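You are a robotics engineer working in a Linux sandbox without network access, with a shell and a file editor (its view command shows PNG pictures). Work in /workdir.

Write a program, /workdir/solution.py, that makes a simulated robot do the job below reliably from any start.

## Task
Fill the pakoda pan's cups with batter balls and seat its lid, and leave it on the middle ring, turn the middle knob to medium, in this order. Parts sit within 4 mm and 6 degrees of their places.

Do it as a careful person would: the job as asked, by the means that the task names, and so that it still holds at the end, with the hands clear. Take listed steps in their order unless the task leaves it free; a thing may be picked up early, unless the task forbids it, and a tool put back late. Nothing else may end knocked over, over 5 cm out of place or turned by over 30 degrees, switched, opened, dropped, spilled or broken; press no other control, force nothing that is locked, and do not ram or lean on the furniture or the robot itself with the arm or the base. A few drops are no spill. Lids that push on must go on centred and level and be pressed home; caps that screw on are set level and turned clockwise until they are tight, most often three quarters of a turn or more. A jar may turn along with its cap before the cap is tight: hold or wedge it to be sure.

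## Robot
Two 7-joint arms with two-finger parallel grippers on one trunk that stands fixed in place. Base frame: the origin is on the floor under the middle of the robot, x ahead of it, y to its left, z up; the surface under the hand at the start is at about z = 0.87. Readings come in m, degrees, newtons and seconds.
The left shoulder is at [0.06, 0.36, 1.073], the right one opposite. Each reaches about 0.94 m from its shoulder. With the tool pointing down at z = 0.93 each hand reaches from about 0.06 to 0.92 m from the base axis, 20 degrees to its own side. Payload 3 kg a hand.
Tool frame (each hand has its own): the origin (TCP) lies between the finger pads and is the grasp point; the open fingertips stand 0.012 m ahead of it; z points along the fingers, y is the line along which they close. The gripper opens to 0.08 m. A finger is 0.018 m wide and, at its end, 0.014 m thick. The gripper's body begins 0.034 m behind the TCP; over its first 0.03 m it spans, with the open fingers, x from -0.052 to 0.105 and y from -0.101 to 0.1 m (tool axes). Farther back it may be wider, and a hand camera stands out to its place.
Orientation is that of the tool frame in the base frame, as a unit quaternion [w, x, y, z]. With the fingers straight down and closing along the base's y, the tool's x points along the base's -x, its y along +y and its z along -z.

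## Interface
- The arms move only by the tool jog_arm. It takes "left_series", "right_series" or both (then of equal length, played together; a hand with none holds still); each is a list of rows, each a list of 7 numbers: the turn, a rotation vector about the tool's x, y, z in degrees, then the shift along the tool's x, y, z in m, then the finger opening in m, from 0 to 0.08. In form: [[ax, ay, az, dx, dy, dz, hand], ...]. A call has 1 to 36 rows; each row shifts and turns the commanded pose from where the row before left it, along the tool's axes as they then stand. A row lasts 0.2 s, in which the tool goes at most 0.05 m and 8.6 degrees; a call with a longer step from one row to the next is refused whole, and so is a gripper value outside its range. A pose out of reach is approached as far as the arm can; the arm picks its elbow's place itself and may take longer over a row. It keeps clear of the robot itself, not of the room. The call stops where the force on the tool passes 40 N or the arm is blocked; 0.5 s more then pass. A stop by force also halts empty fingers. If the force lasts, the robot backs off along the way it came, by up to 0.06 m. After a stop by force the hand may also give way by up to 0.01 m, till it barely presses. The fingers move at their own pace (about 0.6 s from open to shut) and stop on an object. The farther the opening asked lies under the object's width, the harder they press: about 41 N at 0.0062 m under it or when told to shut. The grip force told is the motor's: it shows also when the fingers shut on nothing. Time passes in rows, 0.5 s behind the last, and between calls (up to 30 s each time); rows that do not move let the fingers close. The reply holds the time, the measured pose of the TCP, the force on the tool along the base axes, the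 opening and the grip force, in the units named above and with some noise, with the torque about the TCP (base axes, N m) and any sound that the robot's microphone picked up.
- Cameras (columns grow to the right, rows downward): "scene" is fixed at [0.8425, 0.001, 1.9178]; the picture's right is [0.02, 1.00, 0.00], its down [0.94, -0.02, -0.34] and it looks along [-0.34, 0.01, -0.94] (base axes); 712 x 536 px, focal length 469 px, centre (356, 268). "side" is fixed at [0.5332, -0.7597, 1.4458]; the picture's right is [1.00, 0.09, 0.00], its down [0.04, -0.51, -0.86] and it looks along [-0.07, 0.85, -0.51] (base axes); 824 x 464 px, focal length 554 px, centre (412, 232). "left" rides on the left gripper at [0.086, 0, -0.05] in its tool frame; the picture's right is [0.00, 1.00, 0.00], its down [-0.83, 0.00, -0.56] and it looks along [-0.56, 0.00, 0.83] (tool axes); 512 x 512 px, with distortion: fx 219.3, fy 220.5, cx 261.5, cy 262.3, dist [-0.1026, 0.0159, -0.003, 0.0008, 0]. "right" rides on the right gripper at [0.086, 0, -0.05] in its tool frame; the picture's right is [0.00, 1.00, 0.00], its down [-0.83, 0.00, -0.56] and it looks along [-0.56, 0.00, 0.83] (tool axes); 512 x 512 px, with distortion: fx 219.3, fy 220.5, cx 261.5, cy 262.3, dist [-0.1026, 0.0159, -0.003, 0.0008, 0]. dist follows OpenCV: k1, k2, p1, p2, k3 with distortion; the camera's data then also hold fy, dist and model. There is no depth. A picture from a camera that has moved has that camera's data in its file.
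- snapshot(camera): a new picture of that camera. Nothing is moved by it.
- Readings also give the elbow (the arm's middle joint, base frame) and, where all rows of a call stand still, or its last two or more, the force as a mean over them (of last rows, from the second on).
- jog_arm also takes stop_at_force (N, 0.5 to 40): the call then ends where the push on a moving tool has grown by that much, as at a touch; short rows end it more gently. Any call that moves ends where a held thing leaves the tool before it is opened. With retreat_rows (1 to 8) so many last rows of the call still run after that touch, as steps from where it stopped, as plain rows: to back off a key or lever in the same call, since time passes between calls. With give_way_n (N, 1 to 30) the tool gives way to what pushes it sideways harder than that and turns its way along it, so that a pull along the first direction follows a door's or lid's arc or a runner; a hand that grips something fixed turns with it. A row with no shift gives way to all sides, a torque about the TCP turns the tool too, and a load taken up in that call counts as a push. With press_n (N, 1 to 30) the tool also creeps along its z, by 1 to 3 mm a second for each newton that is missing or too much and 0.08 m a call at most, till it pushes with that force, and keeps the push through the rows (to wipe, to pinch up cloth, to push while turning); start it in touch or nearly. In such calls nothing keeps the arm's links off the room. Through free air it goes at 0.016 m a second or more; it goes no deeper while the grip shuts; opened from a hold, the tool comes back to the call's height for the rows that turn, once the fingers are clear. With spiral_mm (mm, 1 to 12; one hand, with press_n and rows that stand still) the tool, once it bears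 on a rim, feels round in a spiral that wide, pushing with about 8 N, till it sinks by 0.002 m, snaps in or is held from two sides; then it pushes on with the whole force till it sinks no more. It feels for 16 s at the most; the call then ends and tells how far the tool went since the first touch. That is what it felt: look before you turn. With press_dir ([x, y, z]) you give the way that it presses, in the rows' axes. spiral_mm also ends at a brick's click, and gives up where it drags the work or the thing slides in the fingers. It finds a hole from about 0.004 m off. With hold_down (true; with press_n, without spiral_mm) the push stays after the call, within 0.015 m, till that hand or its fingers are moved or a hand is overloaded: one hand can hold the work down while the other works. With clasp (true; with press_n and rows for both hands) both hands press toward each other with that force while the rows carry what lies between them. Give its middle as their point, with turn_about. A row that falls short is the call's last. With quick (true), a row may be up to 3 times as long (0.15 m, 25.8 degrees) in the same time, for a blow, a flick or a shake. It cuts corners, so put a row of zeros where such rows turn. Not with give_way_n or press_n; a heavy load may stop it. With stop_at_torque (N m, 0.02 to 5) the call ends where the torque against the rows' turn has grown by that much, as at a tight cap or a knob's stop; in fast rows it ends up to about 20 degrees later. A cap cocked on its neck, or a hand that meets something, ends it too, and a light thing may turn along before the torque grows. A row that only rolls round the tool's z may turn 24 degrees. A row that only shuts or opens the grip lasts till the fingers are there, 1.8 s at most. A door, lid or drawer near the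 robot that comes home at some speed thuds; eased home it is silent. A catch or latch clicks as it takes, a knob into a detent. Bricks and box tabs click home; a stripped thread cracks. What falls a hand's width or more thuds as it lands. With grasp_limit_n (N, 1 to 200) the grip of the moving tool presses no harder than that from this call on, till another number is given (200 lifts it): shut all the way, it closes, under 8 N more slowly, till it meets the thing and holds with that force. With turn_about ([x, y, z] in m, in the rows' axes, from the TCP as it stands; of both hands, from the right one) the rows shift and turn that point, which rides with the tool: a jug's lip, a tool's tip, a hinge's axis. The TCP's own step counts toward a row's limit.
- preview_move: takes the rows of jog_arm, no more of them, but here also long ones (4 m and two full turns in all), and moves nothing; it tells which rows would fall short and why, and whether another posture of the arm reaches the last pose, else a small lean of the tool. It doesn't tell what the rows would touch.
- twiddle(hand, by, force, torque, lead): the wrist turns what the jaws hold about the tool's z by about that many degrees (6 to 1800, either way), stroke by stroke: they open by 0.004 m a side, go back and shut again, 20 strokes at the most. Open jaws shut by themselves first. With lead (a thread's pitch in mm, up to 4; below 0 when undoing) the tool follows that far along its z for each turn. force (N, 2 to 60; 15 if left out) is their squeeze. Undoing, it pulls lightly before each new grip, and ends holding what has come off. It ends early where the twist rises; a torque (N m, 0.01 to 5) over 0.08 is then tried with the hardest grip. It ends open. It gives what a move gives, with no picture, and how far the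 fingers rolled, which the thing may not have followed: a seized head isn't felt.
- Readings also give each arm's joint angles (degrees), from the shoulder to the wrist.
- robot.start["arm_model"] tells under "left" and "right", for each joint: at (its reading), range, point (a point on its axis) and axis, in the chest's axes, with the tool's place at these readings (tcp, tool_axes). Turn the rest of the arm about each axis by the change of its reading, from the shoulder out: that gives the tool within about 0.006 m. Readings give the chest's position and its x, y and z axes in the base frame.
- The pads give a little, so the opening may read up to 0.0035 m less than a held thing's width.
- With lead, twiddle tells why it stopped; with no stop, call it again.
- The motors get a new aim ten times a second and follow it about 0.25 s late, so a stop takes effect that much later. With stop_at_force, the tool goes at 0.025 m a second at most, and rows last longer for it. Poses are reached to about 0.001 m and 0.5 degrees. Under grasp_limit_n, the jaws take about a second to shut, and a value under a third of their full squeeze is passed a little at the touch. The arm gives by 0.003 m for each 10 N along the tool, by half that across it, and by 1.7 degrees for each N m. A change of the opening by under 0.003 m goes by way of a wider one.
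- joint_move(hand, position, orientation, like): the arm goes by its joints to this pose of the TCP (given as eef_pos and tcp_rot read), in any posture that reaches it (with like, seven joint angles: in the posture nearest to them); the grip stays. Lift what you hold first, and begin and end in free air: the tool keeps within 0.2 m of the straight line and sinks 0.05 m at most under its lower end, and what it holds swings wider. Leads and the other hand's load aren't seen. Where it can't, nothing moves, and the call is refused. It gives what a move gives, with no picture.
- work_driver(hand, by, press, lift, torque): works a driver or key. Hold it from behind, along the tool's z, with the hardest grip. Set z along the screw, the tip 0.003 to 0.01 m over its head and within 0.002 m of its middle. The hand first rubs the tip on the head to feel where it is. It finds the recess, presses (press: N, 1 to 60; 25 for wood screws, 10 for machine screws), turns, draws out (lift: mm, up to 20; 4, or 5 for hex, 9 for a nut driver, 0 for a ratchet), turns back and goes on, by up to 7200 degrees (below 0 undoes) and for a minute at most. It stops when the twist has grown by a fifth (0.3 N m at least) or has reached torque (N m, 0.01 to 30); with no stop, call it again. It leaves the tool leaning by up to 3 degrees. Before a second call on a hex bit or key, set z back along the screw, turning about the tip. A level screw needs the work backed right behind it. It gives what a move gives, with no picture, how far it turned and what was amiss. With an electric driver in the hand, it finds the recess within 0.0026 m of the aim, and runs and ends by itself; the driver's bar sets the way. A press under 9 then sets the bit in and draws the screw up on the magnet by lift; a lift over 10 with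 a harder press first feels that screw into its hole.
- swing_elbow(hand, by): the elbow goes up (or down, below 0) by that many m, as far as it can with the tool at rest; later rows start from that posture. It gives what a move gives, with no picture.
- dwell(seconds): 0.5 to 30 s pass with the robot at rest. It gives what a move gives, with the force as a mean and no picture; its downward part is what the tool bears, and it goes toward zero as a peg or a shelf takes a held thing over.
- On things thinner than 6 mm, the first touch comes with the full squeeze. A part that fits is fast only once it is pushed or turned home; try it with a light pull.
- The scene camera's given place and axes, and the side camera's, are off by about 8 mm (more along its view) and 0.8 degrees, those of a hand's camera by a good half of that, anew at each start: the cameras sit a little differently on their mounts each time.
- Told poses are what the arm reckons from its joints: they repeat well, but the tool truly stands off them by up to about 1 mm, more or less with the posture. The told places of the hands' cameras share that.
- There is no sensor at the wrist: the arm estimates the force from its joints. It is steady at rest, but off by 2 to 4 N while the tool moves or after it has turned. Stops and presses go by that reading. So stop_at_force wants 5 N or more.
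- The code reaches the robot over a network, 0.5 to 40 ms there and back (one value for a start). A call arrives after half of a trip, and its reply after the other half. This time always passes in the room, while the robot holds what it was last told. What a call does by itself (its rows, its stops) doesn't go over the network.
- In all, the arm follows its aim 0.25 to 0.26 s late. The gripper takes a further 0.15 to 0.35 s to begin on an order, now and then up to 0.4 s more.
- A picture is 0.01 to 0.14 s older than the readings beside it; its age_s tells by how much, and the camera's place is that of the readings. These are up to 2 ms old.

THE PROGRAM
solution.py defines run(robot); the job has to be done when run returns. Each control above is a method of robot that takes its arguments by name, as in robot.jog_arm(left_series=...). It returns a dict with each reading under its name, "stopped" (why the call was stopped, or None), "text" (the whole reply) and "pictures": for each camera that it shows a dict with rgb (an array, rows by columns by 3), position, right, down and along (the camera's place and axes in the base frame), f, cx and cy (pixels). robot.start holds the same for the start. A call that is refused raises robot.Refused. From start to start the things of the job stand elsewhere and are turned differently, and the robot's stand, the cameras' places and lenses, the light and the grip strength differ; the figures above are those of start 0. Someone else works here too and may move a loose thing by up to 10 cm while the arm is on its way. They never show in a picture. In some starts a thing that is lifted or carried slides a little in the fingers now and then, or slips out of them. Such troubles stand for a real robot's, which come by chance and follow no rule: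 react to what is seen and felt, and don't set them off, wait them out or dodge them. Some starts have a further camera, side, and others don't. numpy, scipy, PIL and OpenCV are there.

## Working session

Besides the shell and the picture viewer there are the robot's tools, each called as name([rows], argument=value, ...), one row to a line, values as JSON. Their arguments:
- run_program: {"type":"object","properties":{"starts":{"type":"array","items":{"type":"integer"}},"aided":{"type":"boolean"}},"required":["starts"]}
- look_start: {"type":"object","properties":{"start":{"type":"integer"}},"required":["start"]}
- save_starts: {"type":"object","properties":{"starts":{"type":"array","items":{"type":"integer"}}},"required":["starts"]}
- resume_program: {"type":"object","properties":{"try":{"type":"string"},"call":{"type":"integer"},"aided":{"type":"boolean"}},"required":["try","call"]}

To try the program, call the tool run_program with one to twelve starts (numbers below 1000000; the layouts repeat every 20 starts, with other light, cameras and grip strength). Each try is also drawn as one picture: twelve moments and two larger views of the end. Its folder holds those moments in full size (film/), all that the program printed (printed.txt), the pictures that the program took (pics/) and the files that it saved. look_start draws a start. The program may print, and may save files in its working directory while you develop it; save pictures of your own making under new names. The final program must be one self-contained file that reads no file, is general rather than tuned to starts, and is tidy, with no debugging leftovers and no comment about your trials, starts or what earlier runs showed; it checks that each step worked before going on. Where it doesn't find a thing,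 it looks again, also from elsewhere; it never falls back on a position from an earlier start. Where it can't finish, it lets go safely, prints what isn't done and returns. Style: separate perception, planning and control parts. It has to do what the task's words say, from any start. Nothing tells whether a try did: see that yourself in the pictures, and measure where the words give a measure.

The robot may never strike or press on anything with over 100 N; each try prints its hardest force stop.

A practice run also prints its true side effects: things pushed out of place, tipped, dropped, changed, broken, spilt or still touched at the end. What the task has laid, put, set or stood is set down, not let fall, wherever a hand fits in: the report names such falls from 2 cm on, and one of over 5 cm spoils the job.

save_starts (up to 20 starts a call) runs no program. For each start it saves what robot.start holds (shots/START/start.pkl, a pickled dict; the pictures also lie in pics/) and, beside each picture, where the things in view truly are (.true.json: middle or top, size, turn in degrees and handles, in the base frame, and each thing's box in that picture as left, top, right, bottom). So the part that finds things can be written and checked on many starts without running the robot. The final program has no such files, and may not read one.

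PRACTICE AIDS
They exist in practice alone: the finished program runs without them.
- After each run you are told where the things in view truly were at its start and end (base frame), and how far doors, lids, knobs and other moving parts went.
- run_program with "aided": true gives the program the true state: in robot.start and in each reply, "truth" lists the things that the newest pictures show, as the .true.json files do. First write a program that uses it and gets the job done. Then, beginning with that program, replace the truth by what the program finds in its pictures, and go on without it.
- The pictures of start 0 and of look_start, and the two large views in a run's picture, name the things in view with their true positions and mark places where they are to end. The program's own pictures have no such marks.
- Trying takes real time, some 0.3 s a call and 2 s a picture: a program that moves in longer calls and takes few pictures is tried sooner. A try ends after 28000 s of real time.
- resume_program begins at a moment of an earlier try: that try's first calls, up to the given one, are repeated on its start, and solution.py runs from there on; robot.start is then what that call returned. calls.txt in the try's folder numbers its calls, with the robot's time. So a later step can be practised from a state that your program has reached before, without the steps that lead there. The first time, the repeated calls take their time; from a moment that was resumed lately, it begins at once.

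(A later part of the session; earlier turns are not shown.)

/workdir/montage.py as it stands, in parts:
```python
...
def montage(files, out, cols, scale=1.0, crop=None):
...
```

View /workdir/v/a.png

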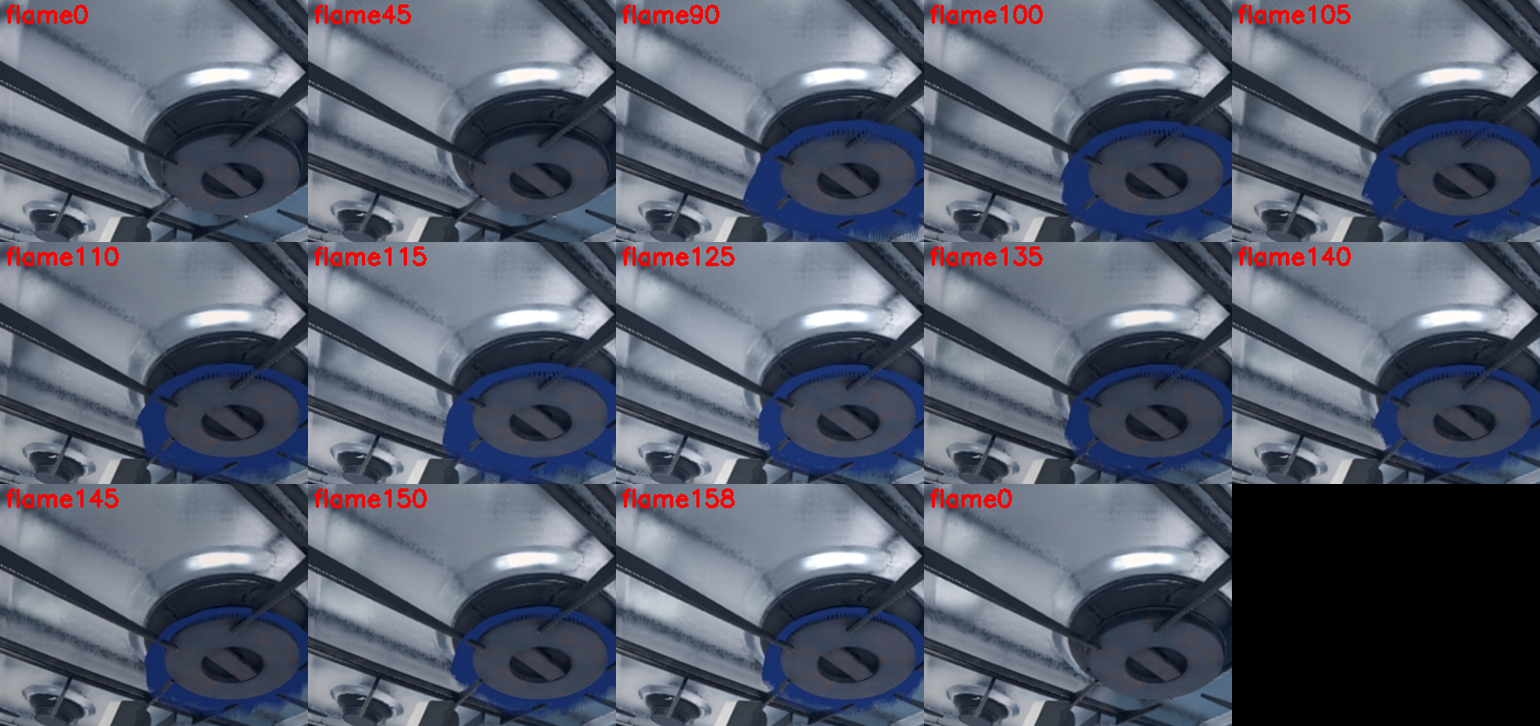

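View /workdir/v/b.png

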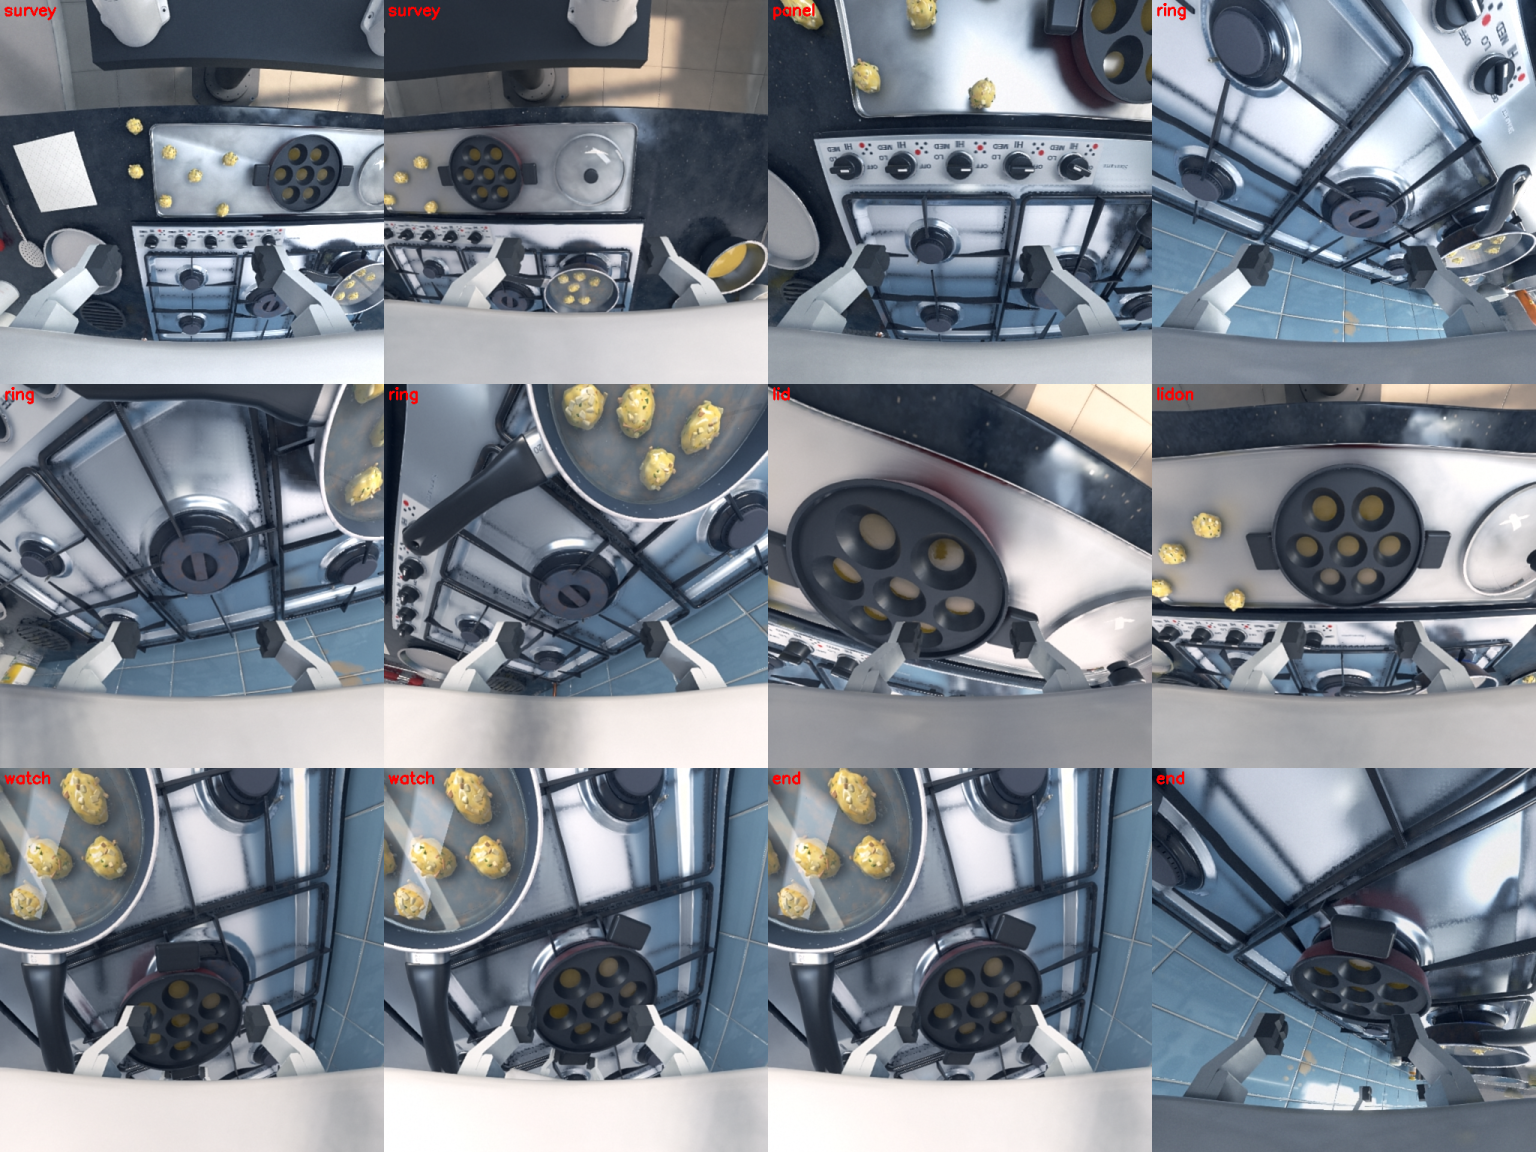

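```bash
cd /workdir && ls && cat dev/base.py && cat dev/cam.py && cat dev/a2.py
```

```text
dev
montage.py
pics
runs
shots
solution.py
start0
v
import numpy as np, cv2, pickle, time
from scipy.spatial.transform import Rotation as Rot
np.set_printoptions(precision=4, suppress=True)
DOWN = np.diag([-1.0, 1.0, -1.0])
def rz(d): return Rot.from_euler('z', d, degrees=True).as_matrix()
def ry(d): return Rot.from_euler('y', d, degrees=True).as_matrix()
def rx(d): return Rot.from_euler('x', d, degrees=True).as_matrix()
def tool(yaw=0, pitch=0):
    "pitch>0: fingers lean forward (away from camera side)"
    return rz(yaw) @ ry(-pitch) @ DOWN
class Bot:
    def __init__(s, robot):
        s.r = robot; s.last = robot.start; s.grip = {h: min(0.08,robot.start[h+'_width']) for h in ('left','right')}; s.shots=[]; s.aim={h:s.pose(h) for h in ('left','right')}; s.quiet=False
    def pose(s, h):
        q = s.last[h+'_tcp_rot']
        return np.array(s.last[h+'_eef_pos']), Rot.from_quat([q[1],q[2],q[3],q[0]]).as_matrix()
    def rows(s, p, R, p1, R1, n, g):
        w = Rot.from_matrix(R.T @ R1).as_rotvec() / n
        dR = Rot.from_rotvec(w).as_matrix(); d = (np.array(p1) - p) / n; out = []
        for i in range(n):
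            out.append([*map(float,np.degrees(w)), *map(float,R.T @ d), float(g)]); R = R @ dR
        return out
    def move(s, step=0.04, turn=7, hold=1, **kw):
        tg = {h: kw.pop(h) for h in ('left','right') if h in kw}
        n = 1
        for h, t in tg.items():
            p, R = s.aim[h]
            if len(t) > 2: s.grip[h] = t[2]
            n = max(n, int(np.ceil(np.linalg.norm(t[0]-p)/step)), int(np.ceil(np.degrees(Rot.from_matrix(R.T@t[1]).magnitude())/turn)))
        ser = {h: s.rows(*s.aim[h], t[0], t[1], n, s.grip[h]) + [[0,0,0,0,0,0,s.grip[h]]]*hold for h, t in tg.items()}
        for i in range(0, n+hold, 36):
            s.last = s.r.jog_arm(**{h+'_series': v[i:i+36] for h, v in ser.items()}, **kw)
            if s.last['stopped']: print('STOPPED', s.last['stopped']); break
        for h, t in tg.items():
            p, R = s.pose(h)
            s.aim[h] = (p,R) if s.last['stopped'] or 'commanded pose' in s.last['text'] else (np.array(t[0]),t[1])
            ex={k:v for k,v in s.last.items() if not k.startswith(('left_','right_','left j','right j','chest','text','truth','pic','stop')) and k!='t'}
            if ex: print('EXTRA',ex)
            if not s.quiet: print(h, 'at', p, 'err', np.round((p-t[0])*1000,1), np.round(np.degrees(Rot.from_matrix(R.T@t[1]).as_rotvec()),1), 'F', s.last[h+'_force'], 'T', s.last[h+'_ft_torque'], 'w', s.last[h+'_width'], s.last[h+'_grasp_force'], 't', s.last['t'])
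        return s.last
    def hand(s, h, g, n=1, **kw):
        s.grip[h]=g
        s.last = s.r.jog_arm(**{h+'_series': [[0,0,0,0,0,0,g]]*n}, **kw)
        print(h,'grip',g,'->',s.last[h+'_width'], s.last[h+'_grasp_force'], 'F', s.last[h+'_force'], 'T', s.last[h+'_ft_torque'], s.last[h+'_eef_pos'], s.last['stopped'])
    def snap(s, c, tag=''):
        r = s.r.snapshot(camera=c); r=dict(r); r['tag']=tag; r['cam']=c; r['last']={k:v for k,v in s.last.items() if k not in ('pictures','truth')}; s.shots.append(r); return r
    def save(s):
        pickle.dump(s.shots, open('shots.pkl','wb'))
def find(truth, name): return [t for t in truth if t['name']==name]
import numpy as np, cv2, pickle
from scipy.spatial.transform import Rotation as Rot
np.set_printoptions(precision=4, suppress=True, linewidth=160)
class View:
    def __init__(s, p, corr=None):
        s.p=p; s.rgb=p['rgb']; s.R0=np.array([p['right'],p['down'],p['along']]).T; s.c0=np.array(p['position'])
        u,_,v=np.linalg.svd(s.R0); s.R0=u@v
        s.K=np.array([[p['f'],0,p['cx']],[0,p.get('fy',p['f']),p['cy']],[0,0,1]]); s.d=np.array(p.get('dist',np.zeros(5)),float)
        s.set(np.zeros(6) if corr is None else corr)
    def set(s,c):
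        s.R=s.R0@Rot.from_rotvec(c[3:]).as_matrix(); s.c=s.c0+s.R0@c[:3]; return s
    def proj(s,P):
        q=(np.asarray(P)-s.c)@s.R; x=q[...,0]/q[...,2]; y=q[...,1]/q[...,2]; r=x*x+y*y; k1,k2,p1,p2,k3=s.d
        g=1+k1*r+k2*r*r+k3*r**3
        u=x*g+2*p1*x*y+p2*(r+2*x*x); v=y*g+p1*(r+2*y*y)+2*p2*x*y
        o=np.stack([u*s.K[0,0]+s.K[0,2],v*s.K[1,1]+s.K[1,2]],-1); o[q[...,2]<=0.001]=-1e4
        return o
    def ray(s,uv):
        n=cv2.undistortPointsIter(np.asarray(uv,float).reshape(-1,1,2),s.K,s.d,None,None,(3,50,1e-9)).reshape(-1,2)
        return np.c_[n,np.ones(len(n))]@s.R.T
    def back(s,uv,z):
        d=s.ray(uv); return s.c+d*((z-s.c[2])/d[:,2])[:,None]
    def ortho(s,c,half,res):
        a=np.arange(-half,half,res); X,Y=np.meshgrid(c[0]+a,c[1]+a,indexing='ij')
        uv=s.proj(np.stack([X,Y,np.full_like(X,c[2])],-1)).astype(np.float32)
        return cv2.remap(s.rgb,uv[...,0],uv[...,1],cv2.INTER_CUBIC)
def grid(im,half,res,step=0.01):
    im=im.copy(); n=int(half/step)
    for k in range(-n,n+1):
        for j in range(-n,n+1):
            cv2.circle(im,(int(round((half+k*step)/res)),int(round((half+j*step)/res))),2 if k%5==0 and j%5==0 else 1,(255,0,0) if k==0 or j==0 else (0,255,0),-1)
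    return im
import sys; sys.path[:0]=['dev','.']
from cam import *; from montage import montage
from scipy.optimize import least_squares
from scipy.ndimage import map_coordinates, gaussian_filter
def circle(c,r,n):
    a=np.arange(n)*2*np.pi/n; u=np.c_[np.cos(a),np.sin(a),0*a]
    return np.array(c)+r*u, u
def rz(d): return Rot.from_euler('z',d,degrees=True).as_matrix()
def model(g):
    pitch,ro,zo,rc,zc,rr,zr=g
    P=[];N=[];K=[]
    for k in range(7):
        c=rz(60*k)@[pitch*(k<6),0,0]
        for j,(r,z,n) in enumerate([(ro,zo,24),(rc,zc,36)]):
            p,u=circle(c+[0,0,z],r,n);P.append(p);N.append(u);K+= [j]*n
    p,u=circle([0,0,zr],rr,120);P.append(p);N.append(u);K+=[2]*120
    return np.vstack(P),np.vstack(N),np.array(K)
def search(v,P,N,reach):
    uv=v.proj(P); T=np.cross([0,0,1],N); t=v.proj(P+T*1e-4)-uv; t/=np.linalg.norm(t,axis=1)[:,None]+1e-12
    n=np.c_[t[:,1],-t[:,0]]
    s=np.arange(-reach-1,reach+1.01,0.5)
    q=(uv[:,None]+n[:,None]*s[None,:,None])
    if not hasattr(v,'sm'): v.sm=gaussian_filter(v.rgb.astype(float),(0.7,0.7,0))
    prof=np.stack([map_coordinates(v.sm[...,c],[q[...,1],q[...,0]],order=1) for c in range(3)],-1)
    g=np.linalg.norm(prof[:,2:]-prof[:,:-2],axis=-1); s=s[1:-1]
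    k=np.argmax(g[:,1:-1],1)+1; i=np.arange(len(k)); a,b,c=g[i,k-1],g[i,k],g[i,k+1]
    ok=(b>=a)&(b>=c)&(b>2.5)&(uv[:,1]<318)&(uv.min(1)>5)&(uv[:,0]<506)
    ok|=(b>=a)&(b>=c)&(b>2.5)&(uv[:,1]<410)&(uv[:,1]>300)&(abs(uv[:,0]-260)<60)
    d=s[k]+0.25*(a-c)/(a-2*b+c-1e-9)
    return uv+n*d[:,None],n,ok
S=pickle.load(open('runs/006_start19/shots.pkl','rb'))
out={}
for h in ('right','left'):
    V=[View(s['pictures'][h]) for s in S if s['cam']==h and s['tag']=='cal']
    x=np.r_[np.zeros(6),0.458,0.121,0.874,-91, 0.054,0.0143,0.007,0.0235,0.021,0.0945,0.028]
    def world(x):
        P,N,K=model(x[10:]); return P@rz(x[9]).T+x[6:9],N@rz(x[9]).T,K
    for it,reach in enumerate([10,8,6,4,3,2,2,2]):
        P,N,K=world(x); M=[search(v.set(x[:6]),P,N,reach) for v in V]
        if it<3: M=[(q,n,ok&(K!=1)) for q,n,ok in M]
        free=[i for i in range(17) if i!=14 and (it>2 or i<10)]
        def res(y,sep=False):
            z=x.copy(); z[free]=y; P=world(z)[0]
            r=[(((v.set(z[:6]).proj(P)-q)*n).sum(1))[ok] for v,(q,n,ok) in zip(V,M)]
            return r if sep else np.concatenate(r)
        o=least_squares(res,x[free],loss='cauchy',f_scale=max(0.3,reach/5),x_scale='jac'); x[free]=o.x
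    print(h,x[:3]*1000,np.degrees(x[3:6]),x[6:10],x[10:]*1000)
    for r,(q,n,ok) in zip(res(o.x,True),M): print('  ',[(int((K[ok]==j).sum()),round(float(np.median(abs(r[K[ok]==j]))),2)) for j in range(3)])
    out[h]=x[:6].copy()
    ims=[]
    for v in V:
        im=cv2.resize(v.rgb[...,::-1],None,fx=2,fy=2,interpolation=cv2.INTER_CUBIC)
        for u in v.set(x[:6]).proj(world(x)[0]): cv2.circle(im,tuple(np.round(u*2+.5).astype(int)),1,(0,255,0),-1)
        ims.append(im[100:800,100:920])
    montage(ims,f'v/{h}.png',2)
pickle.dump(out,open('dev/cal19.pkl','wb'))
```

```bash
cd /workdir && cat dev/a3.py && cat dev/e3.py && cat dev/e4.py && cat montage.py
```

```text
import sys; sys.path[:0]=['dev','.']
from base import *
SH={'left':np.array([.06,.36,1.073]),'right':np.array([.06,-.36,1.073])}
def wrist(h,p,R):
    v=p-0.207*R[:,2]-SH[h]; a=v@R[:,2]; return np.hypot(a,np.sqrt(v@v-a*a)-0.088)
def grip(h,c,phi,th,psi):
    s=1 if h=='left' else -1
    R=rz(phi)@ry(-th)@tool(-90*s,psi); return c+rz(phi)@[0,0.106 if s>0 else -0.116,0.020]-R[:,2]*0.005,R
q=[-0.193, 0.731, -0.653, -0.037]; print(wrist('right',np.array([0.8421, -0.0109, 1.0313]),Rot.from_quat(q[1:]+q[:1]).as_matrix()))
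B=np.array([[x,y,z] for x,z in[(-.024,-.034),(.024,-.034),(-.032,-.05),(.032,-.05),(.032,-.07)] for y in np.linspace(-.102,.102,21)]+[[x,y,-.034] for x in(.07,.09,.105) for y in(-.02,.02)])
def clear(P):
    r=np.hypot(P[:,0]+.106,P[:,1]-.245)-.1025; d=np.hypot(np.maximum(r,0),np.maximum(P[:,2]-.045,0))
    a=np.array([-.147,.152,.042]); b=np.array([-.25,-.075,.056]); u=b-a; t=np.clip((P-a)@u/(u@u),0,1)
    return min(d.min(),(np.linalg.norm(P-a-t[:,None]*u,axis=1)-.012).min())
for ring in [(.844,.104),(.844,.054),(.844,-.046),(.894,.054),(.894,.104)]:
  ring=np.r_[ring,.916]; print(ring)
  for th,psi in[(-13,0),(-8,0),(0,0),(0,-10),(13,0),(13,-10),(15,-5),(15,-10)]:
    best=None
    for dx in np.arange(0,-.14,-.005):
      for dy in np.arange(-.08,.041,.005):
        if best and np.hypot(dx,dy)>best[0]: continue
        for phi in range(-30,21,3):
          c=ring+[dx,dy,0]
          if wrist('right',*grip('right',c+[0,0,.03],phi,13,20))>.708: continue
          p,R=grip('left',c,phi,th,psi)
          if wrist('left',p+[0,0,.03],R)>.708: continue
          cl=clear(B@R.T+p-ring)
          if cl<.012: continue
          k=(np.hypot(dx,dy)+abs(phi)*1e-5,dx,dy,phi,cl)
          if best is None or k<best: best=k
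    print('   ',th,psi,None if best is None else np.array(best))
def run(robot):
    b = Bot(robot)
    T = robot.start['truth']
    P = find(T,'pakoda pan')[0]; pan = np.array(P['centre']); lid = np.array(find(T,'glass lid')[0]['centre'])
    knob = np.array(find(T,'middle knob')[0]['centre']); ring = np.array(find(T,'middle ring')[0]['top'])
    def show(n):
        for t in find(b.last['truth'], n): print('    ', n, t['centre'], t.get('yaw'), t.get('tilt'), t.get('foot_top_z'), t.get('now'))
        return find(b.last['truth'], n)
    def look(h, target, dist, yaw, pitch, tag):
        R = tool(yaw, pitch); cam = target - R@np.array([-0.45,0,0.893])*dist
        b.move(**{h:(cam - R@np.array([0.086,0,-0.05]), R)},hold=2)
        return b.snap(h, tag)
    b.move(left=(np.array([0.45,0.45,1.2]), tool()),right=(np.array([0.42,-0.2,1.2]), tool(0,-20))); b.snap('right','survey')
    for yaw,pitch,d in [(-45,-5,0.19),(20,-34,0.18),(120,-10,0.18),(45,10,0.21)]:
        look('right', pan, d, yaw, pitch,'cal')
    b.move(right=(pan+[0.0,-0.10,0.035],tool(20,12)),hold=2); b.snap('right','handle')
    b.move(right=(pan+[0,-0.113,0.04],tool(90),0.0),hold=2)
    b.move(right=(pan+[0,-0.113,0.01],tool(90),0.0),step=0.001,stop_at_force=5)
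    b.move(right=(pan+[0,-0.113,0.08],tool(90),0.0))
    b.move(right=(np.array([0.45,-0.35,1.15]), tool(),0.08))
    for yaw,pitch,d in [(45,-5,0.19),(-20,-34,0.18),(-120,-10,0.18),(-45,10,0.21)]:
        look('left', pan, d, yaw, pitch,'cal')
    R=tool()
    for z in (0.2,0.15,0.1,0.06):
        b.move(left=(lid+[0,0,z],R,0.06),hold=2); 
        if z==0.2: b.snap('left','lid')
        show('glass lid')
    b.snap('left','lid'); b.hand('left',0.06); lid=np.array(show('glass lid')[0]['centre'])
    b.move(left=(lid+[0,0,0.06],R,0.06),hold=2); b.snap('left','lid')
    b.move(left=(lid+[0,0,0.024],R),step=0.02,hold=4)
    b.hand('left',0.0); b.snap('left','lidheld')
    b.move(left=(lid+[0,0,0.07],R),step=0.02,hold=4)
    b.move(left=(np.r_[pan[:2],0.975],R),hold=4); b.snap('left','lidover')
    b.move(left=(np.r_[pan[:2],0.962],R),step=0.01); show('glass lid')
    b.move(left=(np.r_[pan[:2],0.94],R),step=0.001,stop_at_force=6); show('glass lid')
    b.hand('left',0.06)
    b.move(left=(np.r_[pan[:2],1.03],R),hold=2); b.snap('left','lidon'); show('glass lid'); P=show('pakoda pan')[0]
    def grips(c, phi, up=0, th=13):
        o={}
        for h,s,psi in (('left',1,0),('right',-1,18)):
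            R=rz(phi)@ry(-th)@tool(-90*s,psi)
            o[h]=(c+rz(phi)@[0,0.114*s,0.019]-R[:,2]*0.005+[0,0,up],R)
        return o
    c=np.r_[P['centre'][:2],0.874]; phi=(P['yaw']+180)%180-90
    b.grip={'left':0.075,'right':0.075}
    b.move(left=grips(c,phi,0.12)['left']); b.move(**grips(c,phi,0.12)); b.move(**grips(c,phi,0.04),hold=2); b.snap('left','pre'); b.snap('right','pre'); b.hand('left',0.075); P=show('pakoda pan')[0]
    c=np.r_[P['centre'][:2],0.874]; phi=(P['yaw']+180)%180-90
    b.move(**grips(c,phi,0.04))
    b.move(**grips(c,phi,0),step=0.004,stop_at_force=8,hold=4)
    b.grip={'left':0,'right':0}
    b.move(**grips(c,phi,0),hold=8); show('pakoda pan'); b.snap('left','held'); b.snap('right','held')
    b.move(**grips(c,phi,0.015),step=0.005,hold=5); show('pakoda pan')
    b.move(**grips(c,phi,0.13),step=0.02,hold=5); show('pakoda pan'); b.snap('left','held'); b.snap('right','held'); b.snap('side')
    e=ring.copy(); e[0]=min(e[0],0.868)
    b.move(**grips(e,6,0.088),step=0.02,hold=5); show('pakoda pan'); print(b.last['text'])
    b.move(**grips(e,6,0.012),step=0.015,hold=5); show('pakoda pan'); b.snap('left','held'); b.snap('right','held'); b.snap('side'); b.snap('scene')
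    b.move(**grips(e,6,0),step=0.002,hold=5); show('pakoda pan')
    b.grip={'left':0.066,'right':0.066}
    b.move(**grips(e,6,0),hold=5); show('pakoda pan')
    b.move(**grips(e,6,0.05),step=0.015,hold=2); show('pakoda pan'); show('glass lid'); b.snap('left','end'); b.snap('right','end')
    b.save()
def run(robot):
    b = Bot(robot)
    T = robot.start['truth']
    P = find(T,'pakoda pan')[0]; pan = np.array(P['centre']); lid = np.array(find(T,'glass lid')[0]['centre'])
    knob = np.array(find(T,'middle knob')[0]['centre']); ring = np.array(find(T,'middle ring')[0]['top'])
    def show(n):
        for t in find(b.last['truth'], n): print('    ', n, t['centre'], t.get('yaw'), t.get('tilt'), t.get('foot_top_z'), t.get('now'))
        return find(b.last['truth'], n)
    def look(h, target, dist, yaw, pitch, tag):
        R = tool(yaw, pitch); cam = target - R@np.array([-0.45,0,0.893])*dist
        b.move(**{h:(cam - R@np.array([0.086,0,-0.05]), R)},hold=2)
        return b.snap(h, tag)
    b.quiet=True
    b.move(left=(np.array([0.45,0.3,1.2]), tool(0,-15)),right=(np.array([0.45,-0.2,1.2]), tool(0,-15))); b.snap('right','survey'); b.snap('left','survey')
    b.move(left=(np.array([0.45,0.5,1.2]), tool(0,-15)))
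    for yaw,pitch,d in [(-45,-5,0.19),(20,-34,0.18),(120,-10,0.18)]:
        look('right', pan, d, yaw, pitch,'cal')
    b.move(right=(pan+[0,0,0.2], tool(60)))
    b.move(right=(knob+[0.02,0,0.15], tool(0,-10)),hold=2); b.snap('right','panel')
    b.move(right=(ring+[-0.1,-0.13,0.15], tool(40,10)),hold=2); b.snap('right','ring')
    b.move(right=(np.array([0.45,-0.35,1.15]), tool(),0.08))
    for yaw,pitch,d in [(45,-5,0.19),(-20,-34,0.18),(-120,-10,0.18)]:
        look('left', pan, d, yaw, pitch,'cal')
    b.move(left=(pan+[0,0,0.2], tool(-60)))
    b.move(left=(ring+[-0.05,0.02,0.15], tool(-20,10)),hold=2); b.snap('left','ring')
    b.move(left=(ring+[-0.05,0.15,0.15], tool(-70,0)),hold=2); b.snap('left','ring')
    b.move(left=(ring+[-0.05,0.12,0.08], tool(-70,10)),hold=2); b.snap('left','flame0')
    b.move(right=(knob+[0,0,0.1],tool(-65),0.046)); p=knob+[0,0,0.008]
    b.move(right=(p,tool(-65)),step=0.02,hold=2); b.hand('right',0,grasp_limit_n=15)
    for a in (45,90,100,105,110,115,125,135,140,145,150,158,0):
        b.move(right=(p,tool(-65+a)),turn=6); show('middle knob'); b.snap('left','flame%d'%a)
    b.hand('right',0.046,grasp_limit_n=200); b.move(right=(knob+[0,0,0.15],tool(-65)))
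    b.move(right=(np.array([0.45,-0.35,1.15]), tool(),0.08))
    R=tool()
    b.move(left=(lid+[0,0,0.15],R,0.06))
    b.move(left=(lid+[0,0,0.06],R,0.06),hold=2); 
    b.snap('left','lid'); b.hand('left',0.06); lid=np.array(show('glass lid')[0]['centre'])
    b.move(left=(lid+[0,0,0.06],R,0.06),hold=2)
    b.move(left=(lid+[0,0,0.024],R),step=0.02,hold=4)
    b.hand('left',0.0)
    b.move(left=(lid+[0,0,0.07],R),step=0.02,hold=4)
    b.move(left=(np.r_[pan[:2],0.975],R),hold=4)
    b.move(left=(np.r_[pan[:2],0.94],R),step=0.002,stop_at_force=6); show('glass lid')
    b.hand('left',0.06)
    b.move(left=(np.r_[pan[:2],1.03],R),hold=2); b.snap('left','lidon'); b.hand('left',0.06); P=show('pakoda pan')[0]
    def grips(c, phi, up=0, th=13):
        o={}
        for h,s,psi,r in (('left',1,-10,0.107),('right',-1,20,0.115)):
            R=rz(phi)@ry(-th)@tool(-90*s,psi)
            o[h]=(c+rz(phi)@[0,r*s,0.020]-R[:,2]*0.005+[0,0,up],R)
        return o
    c=np.r_[P['centre'][:2],0.874]; phi=(P['yaw']+180)%180-90
    b.grip={'left':0.062,'right':0.062}; b.quiet=False
    b.move(left=grips(c,phi,0.12)['left']); b.move(**grips(c,phi,0.12)); b.move(**grips(c,phi,0.03),hold=2)
    b.move(**grips(c,phi,0),step=0.003,stop_at_force=8,hold=4)
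    b.grip={'left':0,'right':0}
    b.move(**grips(c,phi,0),hold=8); show('pakoda pan')
    b.move(**grips(c,phi,0.13),step=0.02,hold=5); show('pakoda pan')
    e=ring+[-0.055,-0.015,0]
    b.move(**grips(e,-15,0.088),step=0.02,hold=5); show('pakoda pan'); b.snap('scene')
    b.move(**grips(e,-15,0.012),step=0.015,hold=5); show('pakoda pan'); show('frying pan')
    b.move(**grips(e,-15,0),step=0.002,hold=5); show('pakoda pan'); show('frying pan');b.snap('left','held'); b.snap('right','held')
    b.hand('left',0.062)
    b.move(left=grips(e,-15,0.12)['left'],step=0.015,hold=2); show('pakoda pan'); b.snap('left','watch')
    for f in (0.2,0.4,0.6,0.8,1):
        b.move(right=grips(e+(ring-e)*f,-15-20*f)['right'],step=0.002,hold=4); print(e+(ring-e)*f,-105-20*f); show('pakoda pan')
    b.snap('left','watch')
    b.hand('right',0.062)
    b.move(right=grips(ring,-35,0.08)['right'],step=0.015,hold=2); show('pakoda pan'); show('glass lid'); b.snap('left','end'); b.snap('right','end')
    b.save()
import sys, cv2, numpy as np
def montage(files, out, cols, scale=1.0, crop=None):
    ims=[]
    for f in files:
        im=cv2.imread(f) if isinstance(f,str) else f
        if crop: im=im[crop[1]:crop[3],crop[0]:crop[2]]
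        im=cv2.resize(im,None,fx=scale,fy=scale,interpolation=cv2.INTER_AREA if scale<1 else cv2.INTER_CUBIC)
        ims.append(im)
    h=max(i.shape[0] for i in ims); w=max(i.shape[1] for i in ims)
    rows=(len(ims)+cols-1)//cols
    M=np.zeros((rows*h,cols*w,3),np.uint8)
    for k,i in enumerate(ims):
        M[k//cols*h:k//cols*h+i.shape[0],k%cols*w:k%cols*w+i.shape[1]]=i
    cv2.imwrite(out,M)
```

```bash
cd /workdir && python3 -c "
import pickle,sys
from montage import montage
S=pickle.load(open('runs/007_start1/shots.pkl','rb'))
print([(s['cam'],s['tag']) for s in S])
ims=[s['pictures'][s['cam']]['rgb'][...,::-1] for s in S if s['tag'] in('survey','cal','panel','ring','lid','lidon','watch','end')]
montage(ims[:12],'v/a.png',4,0.9)
montage(ims[12:],'v/b.png',4,0.9)
import json
for t in json.load(open('shots/1/pics/000_scene.true.json')): print(t)
" ; ls shots/1/pics; python3 -c "
import pickle
s=pickle.load(open('/workdir/shots/1/start.pkl','rb'))
print(s.keys()); print(s['arm_model'])"
```

```text
[('right', 'survey'), ('left', 'survey'), ('right', 'cal'), ('right', 'cal'), ('right', 'cal'), ('right', 'panel'), ('right', 'ring'), ('left', 'cal'), ('left', 'cal'), ('left', 'cal'), ('left', 'ring'), ('left', 'ring'), ('left', 'flame0'), ('left', 'flame45'), ('left', 'flame90'), ('left', 'flame100'), ('left', 'flame105'), ('left', 'flame110'), ('left', 'flame115'), ('left', 'flame125'), ('left', 'flame135'), ('left', 'flame140'), ('left', 'flame145'), ('left', 'flame150'), ('left', 'flame158'), ('left', 'flame0'), ('left', 'lid'), ('left', 'lidon'), ('scene', ''), ('left', 'held'), ('right', 'held'), ('left', 'watch'), ('left', 'watch'), ('left', 'end'), ('right', 'end')]
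time_s
things
000_left.json
000_left.png
000_left.true.json
000_right.json
000_right.png
000_right.true.json
000_scene.json
000_scene.png
000_scene.true.json
000_side.json
000_side.png
000_side.true.json
dict_keys(['stopped', 'text', 't', 'left_eef_pos', 'left_tcp_rot', 'left_force', 'left_ft_torque', 'left_width', 'left_grasp_force', 'left_joint angles', 'left_elbow', 'right_eef_pos', 'right_tcp_rot', 'right_force', 'right_ft_torque', 'right_width', 'right_grasp_force', 'right_joint angles', 'right_elbow', 'chest position', 'chest axes', 'pictures', 'arm_model'])
{'left': {'at': [8.84, -3.82, 7.26, 109.59, 0.48, 74.19, 15.95], 'range': [[-164.0, 164.0], [-99.0, 99.0], [-164.0, 164.0], [6.0, 174.0], [-164.0, 164.0], [-33.0, 179.0], [-209.0, 119.0]], 'point': [[0.06, 0.36, 0.0], [0.06, 0.36, 0.0], [0.0392, 0.3632, 0.3153], [0.1183, 0.3404, 0.3208], [0.495, 0.232, 0.2956], [0.495, 0.232, 0.2956], [0.5796, 0.2079, 0.1886]], 'axis': [[0.0, 0.0, -1.0], [0.1536, 0.9881, 0.0], [0.0659, -0.0102, -0.9978], [0.277, 0.9608, 0.0084], [-0.9252, 0.2643, 0.2722], [0.2748, 0.9615, 0.0003], [-0.0004, -0.0002, 1.0]], 'slides': [False, False, False, False, False, False, False], 'tcp': [0.5796, 0.2079, 0.0886], 'tool_axes': [[-1.0, 0.0, -0.0004], [0.0, 1.0, 0.0002], [0.0004, 0.0002, -1.0]]}, 'right': {'at': [1.52, -3.05, -0.47, 100.23, -0.04, 82.82, 1.03], 'range': [[-164.0, 164.0], [-99.0, 99.0], [-164.0, 164.0], [6.0, 174.0], [-164.0, 164.0], [-33.0, 179.0], [-209.0, 119.0]], 'point': [[0.06, -0.36, 0.0], [0.06, -0.36, 0.0], [0.0432, -0.3604, 0.3156], [0.1255, -0.3589, 0.3199], [0.5168, -0.3518, 0.3538], [0.5168, -0.3518, 0.3538], [0.6048, -0.3502, 0.2468]], 'axis': [[0.0, 0.0, 1.0], [-0.0265, 0.9997, 0.0], [-0.0532, -0.0014, 0.9986], [-0.0183, 0.9998, 0.0004], [0.992, 0.0182, -0.125], [-0.0184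, 0.9998, -0.0002], [-0.0001, -0.0002, -1.0]], 'slides': [False, False, False, False, False, False, False], 'tcp': [0.6048, -0.3502, 0.1468], 'tool_axes': [[-1.0, -0.0005, 0.0001], [-0.0005, 1.0, -0.0002], [-0.0001, -0.0002, -1.0]]}}
```

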